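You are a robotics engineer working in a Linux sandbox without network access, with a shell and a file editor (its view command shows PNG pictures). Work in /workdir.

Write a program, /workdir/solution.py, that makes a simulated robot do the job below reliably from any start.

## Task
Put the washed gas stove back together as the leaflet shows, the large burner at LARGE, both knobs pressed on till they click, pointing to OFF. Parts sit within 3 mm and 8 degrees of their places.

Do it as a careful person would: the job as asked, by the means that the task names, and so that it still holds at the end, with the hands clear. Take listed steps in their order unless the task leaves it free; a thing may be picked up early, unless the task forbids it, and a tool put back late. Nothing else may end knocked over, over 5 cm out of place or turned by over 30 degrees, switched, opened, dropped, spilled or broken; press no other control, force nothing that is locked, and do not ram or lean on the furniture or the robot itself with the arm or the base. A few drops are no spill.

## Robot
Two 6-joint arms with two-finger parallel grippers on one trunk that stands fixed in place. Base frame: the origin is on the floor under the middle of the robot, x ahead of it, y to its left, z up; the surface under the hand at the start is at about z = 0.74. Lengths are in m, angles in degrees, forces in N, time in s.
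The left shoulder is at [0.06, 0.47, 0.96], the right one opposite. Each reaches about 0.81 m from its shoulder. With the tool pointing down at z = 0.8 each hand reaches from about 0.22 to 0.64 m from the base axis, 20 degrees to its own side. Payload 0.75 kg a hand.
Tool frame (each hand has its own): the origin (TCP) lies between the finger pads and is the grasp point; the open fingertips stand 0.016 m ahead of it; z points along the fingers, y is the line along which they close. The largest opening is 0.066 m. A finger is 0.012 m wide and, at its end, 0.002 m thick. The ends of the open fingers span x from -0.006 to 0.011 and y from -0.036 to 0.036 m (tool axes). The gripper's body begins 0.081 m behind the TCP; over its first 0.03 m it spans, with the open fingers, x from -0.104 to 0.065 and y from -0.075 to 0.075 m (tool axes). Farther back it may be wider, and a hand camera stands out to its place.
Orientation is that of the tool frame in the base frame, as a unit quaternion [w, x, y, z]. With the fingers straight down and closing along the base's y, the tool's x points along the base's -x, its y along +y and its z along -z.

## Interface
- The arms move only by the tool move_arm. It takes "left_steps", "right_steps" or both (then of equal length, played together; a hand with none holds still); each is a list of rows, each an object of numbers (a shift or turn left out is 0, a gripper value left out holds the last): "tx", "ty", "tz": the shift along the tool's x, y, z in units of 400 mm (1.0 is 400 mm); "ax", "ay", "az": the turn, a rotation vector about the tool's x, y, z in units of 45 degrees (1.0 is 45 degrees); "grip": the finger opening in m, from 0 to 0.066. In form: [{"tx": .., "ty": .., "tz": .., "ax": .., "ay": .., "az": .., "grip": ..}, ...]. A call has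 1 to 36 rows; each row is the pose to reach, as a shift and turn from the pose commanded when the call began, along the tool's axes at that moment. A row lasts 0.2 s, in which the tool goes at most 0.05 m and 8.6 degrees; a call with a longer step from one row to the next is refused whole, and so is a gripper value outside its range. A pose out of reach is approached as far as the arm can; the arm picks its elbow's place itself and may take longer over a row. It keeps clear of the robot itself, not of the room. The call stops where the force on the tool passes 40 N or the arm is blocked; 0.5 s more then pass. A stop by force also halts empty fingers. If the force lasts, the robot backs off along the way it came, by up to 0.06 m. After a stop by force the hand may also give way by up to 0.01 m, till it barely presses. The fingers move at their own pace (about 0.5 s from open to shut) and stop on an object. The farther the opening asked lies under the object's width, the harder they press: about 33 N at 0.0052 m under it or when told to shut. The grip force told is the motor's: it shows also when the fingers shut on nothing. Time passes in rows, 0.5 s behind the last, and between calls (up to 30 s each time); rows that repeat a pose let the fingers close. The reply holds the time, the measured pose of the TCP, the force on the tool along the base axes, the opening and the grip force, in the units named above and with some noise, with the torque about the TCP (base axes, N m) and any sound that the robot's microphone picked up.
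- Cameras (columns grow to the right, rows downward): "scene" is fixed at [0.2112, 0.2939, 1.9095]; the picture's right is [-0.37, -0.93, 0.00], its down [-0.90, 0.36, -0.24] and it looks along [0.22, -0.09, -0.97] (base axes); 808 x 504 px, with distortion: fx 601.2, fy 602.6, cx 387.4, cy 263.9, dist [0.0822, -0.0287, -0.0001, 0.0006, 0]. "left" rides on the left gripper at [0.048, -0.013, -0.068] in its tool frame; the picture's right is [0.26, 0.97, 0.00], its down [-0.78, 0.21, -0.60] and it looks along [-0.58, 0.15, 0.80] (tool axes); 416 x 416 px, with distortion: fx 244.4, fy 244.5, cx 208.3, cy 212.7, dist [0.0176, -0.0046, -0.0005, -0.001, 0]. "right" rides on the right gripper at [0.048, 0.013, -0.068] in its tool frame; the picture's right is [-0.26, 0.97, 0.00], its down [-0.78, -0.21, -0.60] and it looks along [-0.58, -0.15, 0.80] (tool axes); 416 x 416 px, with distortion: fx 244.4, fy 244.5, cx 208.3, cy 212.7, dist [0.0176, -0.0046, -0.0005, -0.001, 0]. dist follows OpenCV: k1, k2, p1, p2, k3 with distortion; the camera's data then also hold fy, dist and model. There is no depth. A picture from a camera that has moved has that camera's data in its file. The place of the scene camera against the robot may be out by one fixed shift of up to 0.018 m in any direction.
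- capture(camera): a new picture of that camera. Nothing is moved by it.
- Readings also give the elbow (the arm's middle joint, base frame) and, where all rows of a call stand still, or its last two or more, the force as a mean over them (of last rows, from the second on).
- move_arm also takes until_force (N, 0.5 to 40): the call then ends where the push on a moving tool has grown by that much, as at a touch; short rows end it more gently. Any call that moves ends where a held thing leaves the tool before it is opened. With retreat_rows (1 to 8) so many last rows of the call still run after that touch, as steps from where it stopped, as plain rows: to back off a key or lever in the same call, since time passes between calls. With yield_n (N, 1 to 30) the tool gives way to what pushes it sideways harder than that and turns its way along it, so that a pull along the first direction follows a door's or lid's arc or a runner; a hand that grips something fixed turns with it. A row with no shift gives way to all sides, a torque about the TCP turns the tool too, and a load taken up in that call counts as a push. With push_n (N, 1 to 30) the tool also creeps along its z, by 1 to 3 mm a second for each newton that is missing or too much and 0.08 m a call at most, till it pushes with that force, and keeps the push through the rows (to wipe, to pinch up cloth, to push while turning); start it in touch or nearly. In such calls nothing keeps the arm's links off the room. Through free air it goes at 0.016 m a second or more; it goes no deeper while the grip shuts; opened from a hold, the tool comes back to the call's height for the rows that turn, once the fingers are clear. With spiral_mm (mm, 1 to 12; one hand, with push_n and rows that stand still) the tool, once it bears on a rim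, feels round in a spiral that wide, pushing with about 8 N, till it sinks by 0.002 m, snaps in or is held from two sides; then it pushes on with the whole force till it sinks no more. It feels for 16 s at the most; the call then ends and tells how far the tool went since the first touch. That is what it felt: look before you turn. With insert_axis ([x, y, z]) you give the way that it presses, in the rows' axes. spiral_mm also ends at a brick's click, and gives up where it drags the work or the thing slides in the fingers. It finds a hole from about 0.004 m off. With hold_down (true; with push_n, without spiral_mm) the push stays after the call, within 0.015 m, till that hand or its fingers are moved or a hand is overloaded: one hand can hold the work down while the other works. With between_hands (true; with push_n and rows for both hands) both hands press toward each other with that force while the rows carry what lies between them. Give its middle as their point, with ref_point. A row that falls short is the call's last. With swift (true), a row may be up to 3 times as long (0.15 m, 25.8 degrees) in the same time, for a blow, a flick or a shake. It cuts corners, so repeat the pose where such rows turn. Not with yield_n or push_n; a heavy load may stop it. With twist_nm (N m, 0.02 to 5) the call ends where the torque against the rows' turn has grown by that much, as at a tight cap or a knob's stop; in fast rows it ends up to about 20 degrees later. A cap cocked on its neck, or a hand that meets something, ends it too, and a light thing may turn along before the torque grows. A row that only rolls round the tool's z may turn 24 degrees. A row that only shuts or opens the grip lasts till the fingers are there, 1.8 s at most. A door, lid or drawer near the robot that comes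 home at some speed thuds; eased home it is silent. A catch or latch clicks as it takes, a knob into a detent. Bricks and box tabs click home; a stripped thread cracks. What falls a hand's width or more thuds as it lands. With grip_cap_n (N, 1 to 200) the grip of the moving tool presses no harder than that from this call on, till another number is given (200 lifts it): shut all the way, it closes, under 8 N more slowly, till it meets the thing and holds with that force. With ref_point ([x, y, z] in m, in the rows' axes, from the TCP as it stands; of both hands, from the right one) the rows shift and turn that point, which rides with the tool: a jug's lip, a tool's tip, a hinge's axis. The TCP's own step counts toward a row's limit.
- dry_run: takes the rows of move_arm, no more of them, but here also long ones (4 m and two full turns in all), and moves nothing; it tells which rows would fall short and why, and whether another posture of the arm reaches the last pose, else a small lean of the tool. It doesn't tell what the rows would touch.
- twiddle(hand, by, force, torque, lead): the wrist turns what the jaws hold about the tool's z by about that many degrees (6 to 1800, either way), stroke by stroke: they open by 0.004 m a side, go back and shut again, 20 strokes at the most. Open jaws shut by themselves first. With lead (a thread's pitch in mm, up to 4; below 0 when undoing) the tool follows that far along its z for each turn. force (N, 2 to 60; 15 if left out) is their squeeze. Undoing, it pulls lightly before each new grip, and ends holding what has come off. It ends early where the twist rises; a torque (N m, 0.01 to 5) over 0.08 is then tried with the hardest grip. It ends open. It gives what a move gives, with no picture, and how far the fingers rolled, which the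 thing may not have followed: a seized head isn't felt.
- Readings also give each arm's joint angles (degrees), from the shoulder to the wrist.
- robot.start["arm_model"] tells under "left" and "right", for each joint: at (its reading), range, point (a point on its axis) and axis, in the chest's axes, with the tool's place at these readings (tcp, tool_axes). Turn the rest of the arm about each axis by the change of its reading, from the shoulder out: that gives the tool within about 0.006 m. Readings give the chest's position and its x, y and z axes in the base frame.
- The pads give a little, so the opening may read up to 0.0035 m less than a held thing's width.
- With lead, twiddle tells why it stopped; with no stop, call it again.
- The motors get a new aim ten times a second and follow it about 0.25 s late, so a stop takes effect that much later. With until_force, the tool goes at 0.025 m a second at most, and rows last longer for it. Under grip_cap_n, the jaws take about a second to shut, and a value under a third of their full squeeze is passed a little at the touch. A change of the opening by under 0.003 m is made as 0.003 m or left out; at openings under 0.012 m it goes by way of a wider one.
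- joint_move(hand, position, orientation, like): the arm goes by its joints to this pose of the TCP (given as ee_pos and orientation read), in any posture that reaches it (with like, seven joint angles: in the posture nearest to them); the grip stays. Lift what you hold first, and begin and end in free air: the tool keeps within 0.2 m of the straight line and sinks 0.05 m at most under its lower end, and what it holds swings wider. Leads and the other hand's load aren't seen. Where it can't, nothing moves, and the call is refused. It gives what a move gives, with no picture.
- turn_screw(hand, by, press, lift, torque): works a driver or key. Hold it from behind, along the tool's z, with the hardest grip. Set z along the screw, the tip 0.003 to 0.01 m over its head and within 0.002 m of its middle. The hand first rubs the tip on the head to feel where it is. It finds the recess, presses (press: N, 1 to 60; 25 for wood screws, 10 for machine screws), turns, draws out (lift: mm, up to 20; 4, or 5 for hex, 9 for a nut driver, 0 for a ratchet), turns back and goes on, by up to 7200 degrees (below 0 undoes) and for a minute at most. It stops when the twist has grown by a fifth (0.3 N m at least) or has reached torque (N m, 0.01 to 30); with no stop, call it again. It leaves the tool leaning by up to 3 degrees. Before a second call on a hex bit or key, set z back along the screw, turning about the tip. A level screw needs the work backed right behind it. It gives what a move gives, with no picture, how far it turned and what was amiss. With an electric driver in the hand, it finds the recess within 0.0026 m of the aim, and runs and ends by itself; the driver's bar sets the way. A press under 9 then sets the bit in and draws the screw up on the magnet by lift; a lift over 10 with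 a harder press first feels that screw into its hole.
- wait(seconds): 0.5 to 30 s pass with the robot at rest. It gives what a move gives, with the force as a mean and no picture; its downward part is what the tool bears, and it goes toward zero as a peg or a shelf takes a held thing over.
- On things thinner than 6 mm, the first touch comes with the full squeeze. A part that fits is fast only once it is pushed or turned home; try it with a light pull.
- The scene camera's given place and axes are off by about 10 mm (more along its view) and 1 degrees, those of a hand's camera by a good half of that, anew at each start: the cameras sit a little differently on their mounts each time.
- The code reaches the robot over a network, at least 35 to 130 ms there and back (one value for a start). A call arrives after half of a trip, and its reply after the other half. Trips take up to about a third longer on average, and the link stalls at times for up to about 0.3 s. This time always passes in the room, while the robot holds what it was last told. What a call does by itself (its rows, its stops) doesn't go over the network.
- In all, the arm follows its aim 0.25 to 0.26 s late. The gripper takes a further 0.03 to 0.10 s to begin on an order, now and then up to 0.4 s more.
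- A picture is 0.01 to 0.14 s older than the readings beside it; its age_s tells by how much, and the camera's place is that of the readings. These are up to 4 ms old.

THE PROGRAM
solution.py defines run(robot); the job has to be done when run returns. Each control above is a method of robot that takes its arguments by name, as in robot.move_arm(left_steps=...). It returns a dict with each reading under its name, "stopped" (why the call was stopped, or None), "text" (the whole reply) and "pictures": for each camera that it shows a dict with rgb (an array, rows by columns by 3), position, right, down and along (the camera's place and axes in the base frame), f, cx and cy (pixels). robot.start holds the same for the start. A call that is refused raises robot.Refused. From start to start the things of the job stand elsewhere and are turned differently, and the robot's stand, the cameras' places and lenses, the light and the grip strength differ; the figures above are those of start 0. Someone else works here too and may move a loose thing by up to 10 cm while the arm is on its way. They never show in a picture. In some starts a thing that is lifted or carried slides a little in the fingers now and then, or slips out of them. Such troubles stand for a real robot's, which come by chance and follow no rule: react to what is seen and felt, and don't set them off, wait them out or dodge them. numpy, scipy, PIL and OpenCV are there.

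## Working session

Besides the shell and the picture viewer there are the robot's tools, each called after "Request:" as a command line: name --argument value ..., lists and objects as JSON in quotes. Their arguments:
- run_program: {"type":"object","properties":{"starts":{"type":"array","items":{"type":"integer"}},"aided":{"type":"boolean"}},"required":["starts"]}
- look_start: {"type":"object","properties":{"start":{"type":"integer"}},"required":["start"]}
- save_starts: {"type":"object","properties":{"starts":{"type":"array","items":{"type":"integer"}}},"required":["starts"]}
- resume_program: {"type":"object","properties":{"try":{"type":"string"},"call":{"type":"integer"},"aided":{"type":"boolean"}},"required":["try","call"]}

Start 0 reads:
clock: 0.0
left_ee_pos: [0.4597, 0.352, 1.016]
left_orientation: [-0.011, 0.001, 1.0, 0.003]
left_contact_force: [0.3, 0.2, -0.9]
left_moment: [-0.06, 0.0, -0.01]
left_gripper_width: 0.0659
left_grasp_force: 0.1
left_joint angles: [16.4, 12.3, 0.0, 82.4, 0.0, 86.6, 16.2]
left_elbow: [0.1769, 0.4351, 1.2401]
right_ee_pos: [0.3485, -0.0464, 0.9788]
right_orientation: [-0.007, -0.003, 1.0, -0.01]
right_contact_force: [0.1, 0.4, -0.4]
right_moment: [0.0, 0.01, -0.02]
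right_gripper_width: 0.0659
right_grasp_force: 0.0
right_joint angles: [55.7, 34.0, 0.0, 55.3, 0.0, 92.0, 55.3]
right_elbow: [0.1821, -0.2901, 1.175]
chest position: [0.0002, 0.0001, 0.9601]
chest axes: [[1.0, 0.0, 0.0], [0.0, 1.0, 0.0], [0.0, 0.0, 1.0]]
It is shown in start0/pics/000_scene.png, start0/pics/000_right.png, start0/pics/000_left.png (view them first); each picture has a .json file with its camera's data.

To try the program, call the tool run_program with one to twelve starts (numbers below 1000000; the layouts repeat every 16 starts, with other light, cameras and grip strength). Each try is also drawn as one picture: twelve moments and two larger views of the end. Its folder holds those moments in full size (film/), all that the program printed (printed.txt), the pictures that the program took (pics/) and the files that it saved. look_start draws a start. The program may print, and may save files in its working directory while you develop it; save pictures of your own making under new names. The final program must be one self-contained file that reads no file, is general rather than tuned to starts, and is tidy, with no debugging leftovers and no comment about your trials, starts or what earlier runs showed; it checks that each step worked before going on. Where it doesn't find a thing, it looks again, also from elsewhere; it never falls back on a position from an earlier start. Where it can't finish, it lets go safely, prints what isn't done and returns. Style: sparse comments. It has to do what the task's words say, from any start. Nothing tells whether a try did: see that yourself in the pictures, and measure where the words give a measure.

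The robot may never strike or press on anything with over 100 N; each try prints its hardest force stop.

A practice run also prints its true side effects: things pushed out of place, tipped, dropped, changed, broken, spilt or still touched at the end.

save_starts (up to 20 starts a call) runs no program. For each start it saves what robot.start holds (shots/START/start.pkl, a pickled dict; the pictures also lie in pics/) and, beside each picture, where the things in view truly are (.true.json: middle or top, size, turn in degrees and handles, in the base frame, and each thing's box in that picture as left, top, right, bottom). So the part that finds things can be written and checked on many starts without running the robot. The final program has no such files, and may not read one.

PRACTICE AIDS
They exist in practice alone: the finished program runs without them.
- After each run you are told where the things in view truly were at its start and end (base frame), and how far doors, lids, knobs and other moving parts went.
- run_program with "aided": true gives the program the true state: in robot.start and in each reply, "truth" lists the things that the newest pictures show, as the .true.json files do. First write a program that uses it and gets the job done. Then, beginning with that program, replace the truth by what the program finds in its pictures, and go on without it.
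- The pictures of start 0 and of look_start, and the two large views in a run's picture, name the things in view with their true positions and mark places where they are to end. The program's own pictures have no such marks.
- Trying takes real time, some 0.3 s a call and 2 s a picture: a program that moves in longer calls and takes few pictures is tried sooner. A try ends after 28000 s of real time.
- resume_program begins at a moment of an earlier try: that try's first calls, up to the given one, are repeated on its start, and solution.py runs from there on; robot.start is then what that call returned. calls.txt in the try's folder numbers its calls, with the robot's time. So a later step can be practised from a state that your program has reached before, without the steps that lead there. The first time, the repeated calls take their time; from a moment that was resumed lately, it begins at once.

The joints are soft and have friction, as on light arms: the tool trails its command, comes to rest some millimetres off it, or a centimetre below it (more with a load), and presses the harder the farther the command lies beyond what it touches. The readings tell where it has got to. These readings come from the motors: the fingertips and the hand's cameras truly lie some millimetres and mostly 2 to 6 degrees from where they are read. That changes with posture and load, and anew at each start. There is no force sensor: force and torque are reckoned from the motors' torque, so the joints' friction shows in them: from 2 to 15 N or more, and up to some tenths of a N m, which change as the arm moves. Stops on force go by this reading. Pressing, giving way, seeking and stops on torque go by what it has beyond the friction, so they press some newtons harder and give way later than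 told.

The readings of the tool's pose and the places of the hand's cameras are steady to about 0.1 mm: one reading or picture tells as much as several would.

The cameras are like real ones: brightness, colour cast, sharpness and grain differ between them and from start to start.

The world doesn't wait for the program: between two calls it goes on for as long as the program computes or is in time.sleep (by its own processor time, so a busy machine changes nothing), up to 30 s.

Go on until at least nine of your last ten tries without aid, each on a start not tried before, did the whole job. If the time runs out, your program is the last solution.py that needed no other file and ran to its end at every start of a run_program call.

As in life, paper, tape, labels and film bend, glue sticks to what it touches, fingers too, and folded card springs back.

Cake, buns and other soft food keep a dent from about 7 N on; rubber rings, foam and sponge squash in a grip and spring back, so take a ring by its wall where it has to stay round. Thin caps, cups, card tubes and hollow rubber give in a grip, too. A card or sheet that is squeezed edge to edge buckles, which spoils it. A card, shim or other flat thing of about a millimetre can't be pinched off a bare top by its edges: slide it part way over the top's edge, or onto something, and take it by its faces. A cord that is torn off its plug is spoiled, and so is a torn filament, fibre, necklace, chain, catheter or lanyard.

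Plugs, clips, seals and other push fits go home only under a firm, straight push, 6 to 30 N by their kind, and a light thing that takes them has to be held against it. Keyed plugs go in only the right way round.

```bash
cd /workdir; ls -laR . | head -50; cat start0/pics/*.json; nproc; python3 -c "import cv2, scipy, numpy; print(cv2.__version__, scipy.__version__, numpy.__version__)"
```

```text
.:
total 16
drwxr-xr-x  4 agent agent 4096 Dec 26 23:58 .
drwxr-xr-x 22 root  root  4096 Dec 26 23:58 ..
drwxr-xr-x  2 agent agent 4096 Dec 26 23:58 pics
drwxr-xr-x  3 agent agent 4096 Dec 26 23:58 start0

./pics:
total 8
drwxr-xr-x 2 agent agent 4096 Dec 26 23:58 .
drwxr-xr-x 4 agent agent 4096 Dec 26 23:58 ..

./start0:
total 12
drwxr-xr-x 3 agent agent 4096 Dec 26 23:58 .
drwxr-xr-x 4 agent agent 4096 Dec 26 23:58 ..
drwxr-xr-x 2 agent agent 4096 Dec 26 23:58 pics

./start0/pics:
total 968
drwxr-xr-x 2 agent agent   4096 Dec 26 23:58 .
drwxr-xr-x 3 agent agent   4096 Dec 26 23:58 ..
-rw-r--r-- 1 agent agent    277 Jan  1  1970 000_left.json
-rw-r--r-- 1 agent agent 226853 Jan  1  1970 000_left.png
-rw-r--r-- 1 agent agent    280 Jan  1  1970 000_right.json
-rw-r--r-- 1 agent agent 232416 Jan  1  1970 000_right.png
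-rw-r--r-- 1 agent agent    277 Jan  1  1970 000_scene.json
-rw-r--r-- 1 agent agent 506548 Jan  1  1970 000_scene.png
{"position": [0.4141, 0.3384, 1.0848], "right": [-0.2538, 0.9672, 0.0119], "down": [0.7884, 0.1997, 0.5818], "along": [0.5604, 0.1571, -0.8132], "f": 244.4, "cx": 208.3, "cy": 212.7, "fy": 244.5, "dist": [0.0176, -0.0046, -0.0005, -0.001, 0], "model": "radial", "age_s": 0.126}{"position": [0.3017, -0.0335, 1.0481], "right": [0.2491, 0.9682, -0.0214], "down": [0.7846, -0.1888, 0.5906], "along": [0.5678, -0.1639, -0.8067], "f": 244.4, "cx": 208.3, "cy": 212.7, "fy": 244.5, "dist": [0.0176, -0.0046, -0.0005, -0.001, 0], "model": "radial", "age_s": 0.135}{"position": [0.2112, 0.2939, 1.9095], "right": [-0.3663, -0.9305, 0.0], "down": [-0.9041, 0.356, -0.2363], "along": [0.2199, -0.0866, -0.9717], "f": 601.2, "cx": 387.4, "cy": 263.9, "fy": 602.6, "dist": [0.0822, -0.0287, -0.0001, 0.0006, 0], "model": "radial", "age_s": 0.125}2
4.12.0 1.16.1 2.3.5
```

View /workdir/start0/pics/000_scene.png

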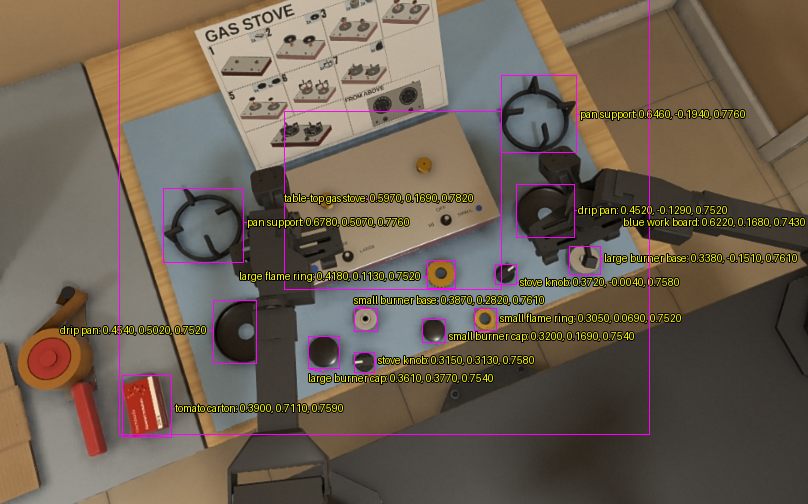

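View /workdir/start0/pics/000_right.png

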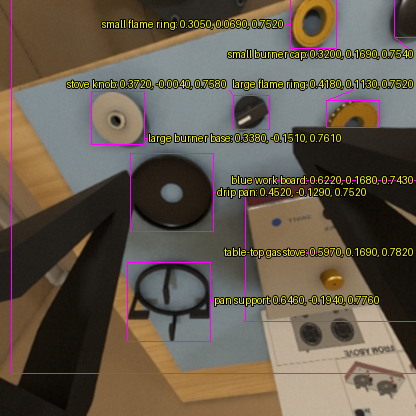

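View /workdir/start0/pics/000_left.png

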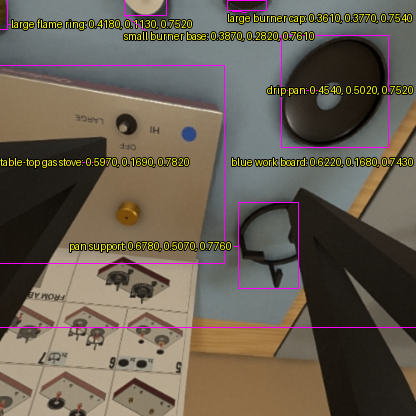

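Request:
save_starts --starts '[0,1,2,3,4,5,6,7,8,9,10,11,12,13,14,15]'

```text
shots/0: start.pkl, pics/000_scene.true.json, pics/000_right.true.json, pics/000_left.true.json
shots/1: start.pkl, pics/000_scene.true.json, pics/000_right.true.json, pics/000_left.true.json
shots/2: start.pkl, pics/000_scene.true.json, pics/000_right.true.json, pics/000_left.true.json
shots/3: start.pkl, pics/000_scene.true.json, pics/000_right.true.json, pics/000_left.true.json
shots/4: start.pkl, pics/000_scene.true.json, pics/000_right.true.json, pics/000_left.true.json
shots/5: start.pkl, pics/000_scene.true.json, pics/000_right.true.json, pics/000_left.true.json
shots/6: start.pkl, pics/000_scene.true.json, pics/000_right.true.json, pics/000_left.true.json
shots/7: start.pkl, pics/000_scene.true.json, pics/000_right.true.json, pics/000_left.true.json
shots/8: start.pkl, pics/000_scene.true.json, pics/000_right.true.json, pics/000_left.true.json
shots/9: start.pkl, pics/000_scene.true.json, pics/000_right.true.json, pics/000_left.true.json
shots/10: start.pkl, pics/000_scene.true.json, pics/000_right.true.json, pics/000_left.true.json
shots/11: start.pkl, pics/000_scene.true.json, pics/000_right.true.json, pics/000_left.true.json
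shots/12: start.pkl, pics/000_scene.true.json, pics/000_right.true.json, pics/000_left.true.json
shots/13: start.pkl, pics/000_scene.true.json, pics/000_right.true.json, pics/000_left.true.json
shots/14: start.pkl, pics/000_scene.true.json, pics/000_right.true.json, pics/000_left.true.json
shots/15: start.pkl, pics/000_scene.true.json, pics/000_right.true.json, pics/000_left.true.json
```

```bash
cd /workdir; ls shots/0 shots/0/pics; cat shots/0/pics/000_scene.true.json; python3 -c "
import pickle
d=pickle.load(open('shots/0/start.pkl','rb'))
for k,v in d.items():
    if k=='pictures':
        for c,p in v.items(): print(c,{a:(b if a!='rgb' else b.shape) for a,b in p.items()})
    else: print(k,':',v)
"; pip list 2>/dev/null
```

```text
shots/0:
pics
start.pkl

shots/0/pics:
000_left.json
000_left.png
000_left.true.json
000_right.json
000_right.png
000_right.true.json
000_scene.json
000_scene.png
000_scene.true.json
{"time_s": 0.0, "things": [{"name": "table-top gas stove", "centre": [0.597, 0.169, 0.782], "size": [0.404, 0.245, 0.072], "yaw": -91.0, "tilt": 0, "foot_top_z": [0.746, 0.818], "box": [284, 111, 501, 289]}, {"name": "drip pan", "centre": [0.454, 0.502, 0.752], "size": [0.119, 0.119, 0.012], "yaw": -171.0, "tilt": 0, "foot_top_z": [0.746, 0.758], "box": [213, 300, 256, 363]}, {"name": "large burner base", "centre": [0.338, -0.151, 0.761], "size": [0.056, 0.056, 0.03], "yaw": 139.0, "tilt": 0, "foot_top_z": [0.746, 0.775], "box": [569, 246, 600, 274]}, {"name": "large flame ring", "centre": [0.418, 0.113, 0.752], "size": [0.054, 0.054, 0.013], "yaw": -135.0, "tilt": 0, "foot_top_z": [0.746, 0.759], "box": [427, 260, 455, 288]}, {"name": "large burner cap", "centre": [0.361, 0.377, 0.754], "size": [0.058, 0.058, 0.016], "yaw": -91.0, "tilt": 0, "foot_top_z":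 [0.746, 0.761], "box": [308, 336, 339, 368]}, {"name": "pan support", "centre": [0.678, 0.507, 0.776], "size": [0.138, 0.138, 0.061], "yaw": 49.0, "tilt": 0, "foot_top_z": [0.746, 0.807], "box": [163, 188, 243, 262]}, {"name": "drip pan", "centre": [0.452, -0.129, 0.752], "size": [0.119, 0.119, 0.012], "yaw": -91.0, "tilt": 0, "foot_top_z": [0.746, 0.758], "box": [516, 184, 574, 237]}, {"name": "small burner base", "centre": [0.387, 0.282, 0.761], "size": [0.042, 0.042, 0.03], "yaw": -146.0, "tilt": 0, "foot_top_z": [0.746, 0.775], "box": [354, 308, 377, 331]}, {"name": "small flame ring", "centre": [0.305, 0.069, 0.752], "size": [0.04, 0.04, 0.013], "yaw": -24.0, "tilt": 0, "foot_top_z": [0.746, 0.759], "box": [474, 308, 496, 330]}, {"name": "small burner cap", "centre": [0.32, 0.169, 0.754], "size": [0.044, 0.044, 0.016], "yaw": -177.0, "tilt": 0, "foot_top_z": [0.746, 0.761], "box": [422, 319, 445, 342]}, {"name": "pan support", "centre": [0.646, -0.194, 0.776], "size": [0.138, 0.138, 0.061], "yaw": -59.0, "tilt": 0, "foot_top_z": [0.746, 0.807], "box": [501, 75, 576, 152]}, {"name": "stove knob", "centre": [0.315, 0.313, 0.758], "size": [0.037, 0.037, 0.025], "yaw": -15.0, "tilt": 0, "foot_top_z": [0.746, 0.771], "box": [354, 352, 374, 372]}, {"name": "stove knob", "centre": [0.372, -0.004, 0.758], "size": [0.037, 0.037, 0.025], "yaw": -165.0, "tilt": 0, "foot_top_z": [0.746, 0.771], "box": [495, 264, 516, 284]}, {"name": "blue work board", "centre": [0.622, 0.168, 0.743], "size": [0.876, 0.66, 0.006], "yaw": -91.0, "tilt": 0, "foot_top_z": [0.74, 0.746], "box": [119, -5, 649, 434]}, {"name": "tomato carton", "centre": [0.39, 0.711, 0.759], "size": [0.095, 0.054, 0.038], "yaw": -4.0, "tilt": 0, "foot_top_z": [0.74, 0.778], "box": [122, 375, 171, 437]}]}stopped : None
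text : clock: 0.0
left_ee_pos: [0.4597, 0.352, 1.016]
left_orientation: [-0.011, 0.001, 1.0, 0.003]
left_contact_force: [0.3, 0.2, -0.9]
left_moment: [-0.06, 0.0, -0.01]
left_gripper_width: 0.0659
left_grasp_force: 0.1
left_joint angles: [16.4, 12.3, 0.0, 82.4, 0.0, 86.6, 16.2]
left_elbow: [0.1769, 0.4351, 1.2401]
right_ee_pos: [0.3485, -0.0464, 0.9788]
right_orientation: [-0.007, -0.003, 1.0, -0.01]
right_contact_force: [0.1, 0.4, -0.4]
right_moment: [0.0, 0.01, -0.02]
right_gripper_width: 0.0659
right_grasp_force: 0.0
right_joint angles: [55.7, 34.0, 0.0, 55.3, 0.0, 92.0, 55.3]
right_elbow: [0.1821, -0.2901, 1.175]
chest position: [0.0002, 0.0001, 0.9601]
chest axes: [[1.0, 0.0, 0.0], [0.0, 1.0, 0.0], [0.0, 0.0, 1.0]]
clock : 0.0
left_ee_pos : [0.4597, 0.352, 1.016]
left_orientation : [-0.011, 0.001, 1.0, 0.003]
left_contact_force : [0.3, 0.2, -0.9]
left_moment : [-0.06, 0.0, -0.01]
left_gripper_width : 0.0659
left_grasp_force : 0.1
left_joint angles : [16.4, 12.3, 0.0, 82.4, 0.0, 86.6, 16.2]
left_elbow : [0.1769, 0.4351, 1.2401]
right_ee_pos : [0.3485, -0.0464, 0.9788]
right_orientation : [-0.007, -0.003, 1.0, -0.01]
right_contact_force : [0.1, 0.4, -0.4]
right_moment : [0.0, 0.01, -0.02]
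right_gripper_width : 0.0659
right_grasp_force : 0.0
right_joint angles : [55.7, 34.0, 0.0, 55.3, 0.0, 92.0, 55.3]
right_elbow : [0.1821, -0.2901, 1.175]
chest position : [0.0002, 0.0001, 0.9601]
chest axes : [[1.0, 0.0, 0.0], [0.0, 1.0, 0.0], [0.0, 0.0, 1.0]]
scene {'position': array([0.2112, 0.2939, 1.9095]), 'right': array([-0.3663, -0.9305,  0.    ]), 'down': array([-0.9041,  0.356 , -0.2363]), 'along': array([ 0.2199, -0.0866, -0.9717]), 'f': 601.2, 'cx': 387.4, 'cy': 263.9, 'fy': 602.6, 'dist': array([ 0.0822, -0.0287, -0.0001,  0.0006,  0.    ]), 'model': 'radial', 'age_s': 0.125, 'rgb': (504, 808, 3)}
right {'position': array([ 0.3017, -0.0335,  1.0481]), 'right': array([ 0.2491,  0.9682, -0.0214]), 'down': array([ 0.7846, -0.1888,  0.5906]), 'along': array([ 0.5678, -0.1639, -0.8067]), 'f': 244.4, 'cx': 208.3, 'cy': 212.7, 'fy': 244.5, 'dist': array([ 0.0176, -0.0046, -0.0005, -0.001 ,  0.    ]), 'model': 'radial', 'age_s': 0.135, 'rgb': (416, 416, 3)}
left {'position': array([0.4141, 0.3384, 1.0848]), 'right': array([-0.2538,  0.9672,  0.0119]), 'down': array([0.7884, 0.1997, 0.5818]), 'along': array([ 0.5604,  0.1571, -0.8132]), 'f': 244.4, 'cx': 208.3, 'cy': 212.7, 'fy': 244.5, 'dist': array([ 0.0176, -0.0046, -0.0005, -0.001 ,  0.    ]), 'model': 'radial', 'age_s': 0.126, 'rgb': (416, 416, 3)}
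arm_model : {'left': {'at': [16.42, 12.32, 0.01, 82.4, 0.02, 86.62, 16.23], 'range': [[-175.0, 175.0], [-104.0, 70.0], [0.0, 0.0], [2.0, 178.0], [-175.0, 175.0], [-105.0, 126.0], [-175.0, 175.0]], 'point': [[0.06, 0.47, -0.048], [0.06, 0.47, 0.0], [0.06, 0.47, 0.0], [0.1772, 0.4355, 0.2804], [0.3684, 0.3791, 0.264], [0.464, 0.3509, 0.2557], [0.4616, 0.3516, 0.151]], 'axis': [[0.0, 0.0, -1.0], [0.2827, 0.9592, 0.0], [0.0, 0.0, 0.0], [0.2827, 0.9592, 0.0], [-0.956, 0.2818, 0.0822], [0.2827, 0.9592, -0.0003], [0.0223, -0.0063, 0.9997]], 'slides': [False, False, False, False, False, False, False], 'tcp': [0.4596, 0.3522, 0.056], 'tool_axes': [[-0.9998, 0.0025, 0.0215], [0.0027, 1.0, 0.0062], [-0.0215, 0.0063, -0.9997]]}, 'right': {'at': [55.75, 34.04, 0.0, 55.31, 0.04, 92.03, 55.31], 'range': [[-175.0, 175.0], [-104.0, 70.0], [0.0, 0.0], [2.0, 178.0], [-175.0, 175.0], [-105.0, 126.0], [-175.0, 175.0]], 'point': [[0.06, -0.47, -0.0481], [0.06, -0.47, 0.0], [0.06, -0.47, 0.0], [0.1823, -0.2904, 0.2153], [0.2949, -0.1251, 0.2175], [0.3511, -0.0424, 0.2186], [0.3496, -0.0445, 0.1139]], 'axis': [[0.0, 0.0, 1.0], [-0.8266, 0.5628, 0.0], [0.0, 0.0, 0.0], [-0.8266, 0.5628, 0.0], [0.5628, 0.8265, 0.0112], [-0.8266, 0.5628, 0.0008], [-0.0142, -0.0195, -0.9997]], 'slides': [False, False, False, False, False, False, False], 'tcp': [0.3484, -0.0463, 0.0189], 'tool_axes': [[-0.9999, -0.0068, 0.0136], [-0.007, 0.9998, -0.0194], [-0.0135, -0.0195, -0.9997]]}}
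```

```bash
cd /workdir; mkdir -p tmp; python3 -c "
from PIL import Image
for k in range(4):
    W=Image.new('RGB',(1616,1008))
    for i in range(4):
        W.paste(Image.open(f'shots/{k*4+i}/pics/000_scene.png'),((i%2)*808,(i//2)*504))
    W.save(f'tmp/m{k}.png')
"
python3 -c "
import json,pickle
for s in range(16):
    d=pickle.load(open(f'shots/{s}/start.pkl','rb'))
    print('==',s,d['left_ee_pos'],d['right_ee_pos'],d['chest position'],d['pictures']['scene']['position'],d['pictures']['scene']['f'],d['pictures']['left']['f'],d['pictures']['scene']['rgb'].shape)
    T={}
    for c in ['scene','left','right']:
        for t in json.load(open(f'shots/{s}/pics/000_{c}.true.json'))['things']:
            T[(t['name'],tuple(t['centre']))]=t
    for k in sorted(T):
        t=T[k]; print('   ',t['name'],t['centre'],t['size'],t['yaw'],t.get('tilt'), [x for x in t if x not in ('name','centre','size','yaw','tilt','foot_top_z','box')] or '')
" > tmp/truth.txt; head -75 tmp/truth.txt
```

```text
== 0 [0.4597, 0.352, 1.016] [0.3485, -0.0464, 0.9788] [0.0002, 0.0001, 0.9601] [0.2112 0.2939 1.9095] 601.2 244.4 (504, 808, 3)
    blue work board [0.622, 0.168, 0.743] [0.876, 0.66, 0.006] -91.0 0 
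    drip pan [0.452, -0.129, 0.752] [0.119, 0.119, 0.012] -91.0 0 
    drip pan [0.454, 0.502, 0.752] [0.119, 0.119, 0.012] -171.0 0 
    large burner base [0.338, -0.151, 0.761] [0.056, 0.056, 0.03] 139.0 0 
    large burner cap [0.361, 0.377, 0.754] [0.058, 0.058, 0.016] -91.0 0 
    large flame ring [0.418, 0.113, 0.752] [0.054, 0.054, 0.013] -135.0 0 
    pan support [0.646, -0.194, 0.776] [0.138, 0.138, 0.061] -59.0 0 
    pan support [0.678, 0.507, 0.776] [0.138, 0.138, 0.061] 49.0 0 
    small burner base [0.387, 0.282, 0.761] [0.042, 0.042, 0.03] -146.0 0 
    small burner cap [0.32, 0.169, 0.754] [0.044, 0.044, 0.016] -177.0 0 
    small flame ring [0.305, 0.069, 0.752] [0.04, 0.04, 0.013] -24.0 0 
    stove knob [0.315, 0.313, 0.758] [0.037, 0.037, 0.025] -15.0 0 
    stove knob [0.372, -0.004, 0.758] [0.037, 0.037, 0.025] -165.0 0 
    table-top gas stove [0.597, 0.169, 0.782] [0.404, 0.245, 0.072] -91.0 0 
    tomato carton [0.39, 0.711, 0.759] [0.095, 0.054, 0.038] -4.0 0 
== 1 [0.3359, 0.25, 1.0878] [0.3509, -0.0107, 0.9783] [0.0001, 0.0001, 0.9601] [0.2465 0.1299 1.9094] 500.9 244.4 (504, 808, 3)
    blue work board [0.607, 0.193, 0.743] [0.876, 0.66, 0.006] -90.0 0 
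    drip pan [0.384, -0.136, 0.752] [0.119, 0.119, 0.012] 31.0 0 
    drip pan [0.451, 0.52, 0.752] [0.119, 0.119, 0.012] -7.0 0 
    large burner base [0.404, 0.028, 0.761] [0.056, 0.056, 0.03] -90.0 0 
    large burner cap [0.343, 0.398, 0.754] [0.058, 0.058, 0.016] -90.0 0 
    large flame ring [0.304, 0.239, 0.752] [0.054, 0.054, 0.013] -59.0 0 
    pan support [0.649, -0.14, 0.776] [0.138, 0.138, 0.061] -19.0 0 
    pan support [0.66, 0.535, 0.776] [0.138, 0.138, 0.061] 113.0 0 
    small burner base [0.408, 0.151, 0.761] [0.042, 0.042, 0.03] 48.0 0 
    small burner cap [0.302, 0.085, 0.754] [0.044, 0.044, 0.016] -179.0 0 
    small flame ring [0.395, 0.289, 0.752] [0.04, 0.04, 0.013] 154.0 0 
    stove knob [0.309, 0.325, 0.758] [0.037, 0.037, 0.025] 164.0 0 
    stove knob [0.311, 0.156, 0.758] [0.037, 0.037, 0.025] 42.0 0 
    table-top gas stove [0.582, 0.193, 0.782] [0.404, 0.245, 0.072] -90.0 0 
== 2 [0.3124, 0.167, 1.0726] [0.3276, -0.1322, 1.0339] [-0.0, 0.0, 0.96] [0.2151 0.3    1.9138] 673.2 244.4 (504, 808, 3)
    blue work board [0.615, 0.153, 0.743] [0.876, 0.66, 0.006] -90.0 0 
    drip pan [0.407, -0.217, 0.752] [0.119, 0.119, 0.012] -136.0 0 
    drip pan [0.45, 0.453, 0.752] [0.119, 0.119, 0.012] -90.0 0 
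    large burner base [0.413, -0.012, 0.761] [0.056, 0.056, 0.03] -90.0 0 
    large burner cap [0.316, 0.456, 0.754] [0.058, 0.058, 0.016] 81.0 0 
    large flame ring [0.386, 0.226, 0.752] [0.054, 0.054, 0.013] -136.0 0 
    pan support [0.644, -0.246, 0.776] [0.138, 0.138, 0.061] -105.0 0 
    pan support [0.665, 0.536, 0.776] [0.138, 0.138, 0.061] -174.0 0 
    small burner base [0.487, 0.554, 0.761] [0.042, 0.042, 0.03] -1.0 0 
    small burner cap [0.335, -0.087, 0.754] [0.044, 0.044, 0.016] -95.0 0 
    small flame ring [0.408, 0.133, 0.752] [0.04, 0.04, 0.013] 122.0 0 
    stove knob [0.302, 0.191, 0.758] [0.037, 0.037, 0.025] 104.0 0 
    stove knob [0.315, 0.051, 0.758] [0.037, 0.037, 0.025] -4.0 0 
    table-top gas stove [0.59, 0.153, 0.782] [0.404, 0.245, 0.072] -90.0 0 
== 3 [0.267, 0.1135, 1.0664] [0.3825, -0.1653, 0.9809] [0.0, -0.0, 0.96] [0.1703 0.3896 2.2171] 690.5 244.4 (504, 808, 3)
    drip pan [0.524, 0.445, 0.752] [0.119, 0.119, 0.012] -89.0 0 
    drip pan [0.53, -0.243, 0.752] [0.119, 0.119, 0.012] -173.0 0 
    large burner base [0.409, -0.158, 0.761] [0.056, 0.056, 0.03] 97.0 0 
    large burner cap [0.409, 0.387, 0.754] [0.058, 0.058, 0.016] -134.0 0 
    large flame ring [0.396, 0.22, 0.752] [0.054, 0.054, 0.013] -166.0 0 
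    pan support [0.697, 0.535, 0.776] [0.138, 0.138, 0.061] -105.0 0 
    pan support [0.734, -0.224, 0.776] [0.138, 0.138, 0.061] -39.0 0 
    small burner base [0.388, 0.047, 0.761] [0.042, 0.042, 0.03] -149.0 0 
    small burner cap [0.462, -0.048, 0.754] [0.044, 0.044, 0.016] -99.0 0 
    small flame ring [0.4, 0.134, 0.752] [0.04, 0.04, 0.013] 18.0 0 
    stove knob [0.389, 0.301, 0.758] [0.037, 0.037, 0.025] -96.0 0 
    stove knob [0.478, 0.082, 0.758] [0.037, 0.037, 0.025] -102.0 0 
    table-top gas stove [0.668, 0.147, 0.782] [0.404, 0.245, 0.072] -89.0 0 
== 4 [0.3493, 0.0425, 0.9793] [0.3471, -0.2325, 1.0461] [0.0001, 0.0, 0.96] [0.1453 0.0034 1.8998] 609.5 244.4 (504, 808, 3)
    blue work board [0.626, 0.018, 0.743] [0.876, 0.66, 0.006] -89.0 0 
    drip pan [0.382, -0.321, 0.752] [0.119, 0.119, 0.012] -114.0 0 
    drip pan [0.395, 0.371, 0.752] [0.119, 0.119, 0.012] 29.0 0 
    large burner base [0.322, -0.026, 0.761] [0.056, 0.056, 0.03] 112.0 0 
    large burner cap [0.32, 0.212, 0.754] [0.058, 0.058, 0.016] 12.0 0 
    large flame ring [0.327, 0.06, 0.752] [0.054, 0.054, 0.013] -16.0 0 
    pan support [0.655, 0.371, 0.776] [0.138, 0.138, 0.061] 48.0 0 
    pan support [0.687, -0.371, 0.776] [0.138, 0.138, 0.061] -98.0 0 
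    small burner base [0.425, 0.017, 0.761] [0.042, 0.042, 0.03] -89.0 0 
    small burner cap [0.621, -0.25, 0.754] [0.044, 0.044, 0.016] 95.0 0 
    small flame ring [0.436, -0.084, 0.752] [0.04, 0.04, 0.013] -59.0 0 
    stove knob [0.357, -0.1, 0.758] [0.037, 0.037, 0.025] -69.0 0 
    stove knob [0.421, 0.154, 0.758] [0.037, 0.037, 0.025] 32.0 0 
    table-top gas stove [0.601, 0.018, 0.782] [0.404, 0.245, 0.072] -89.0 0 
```

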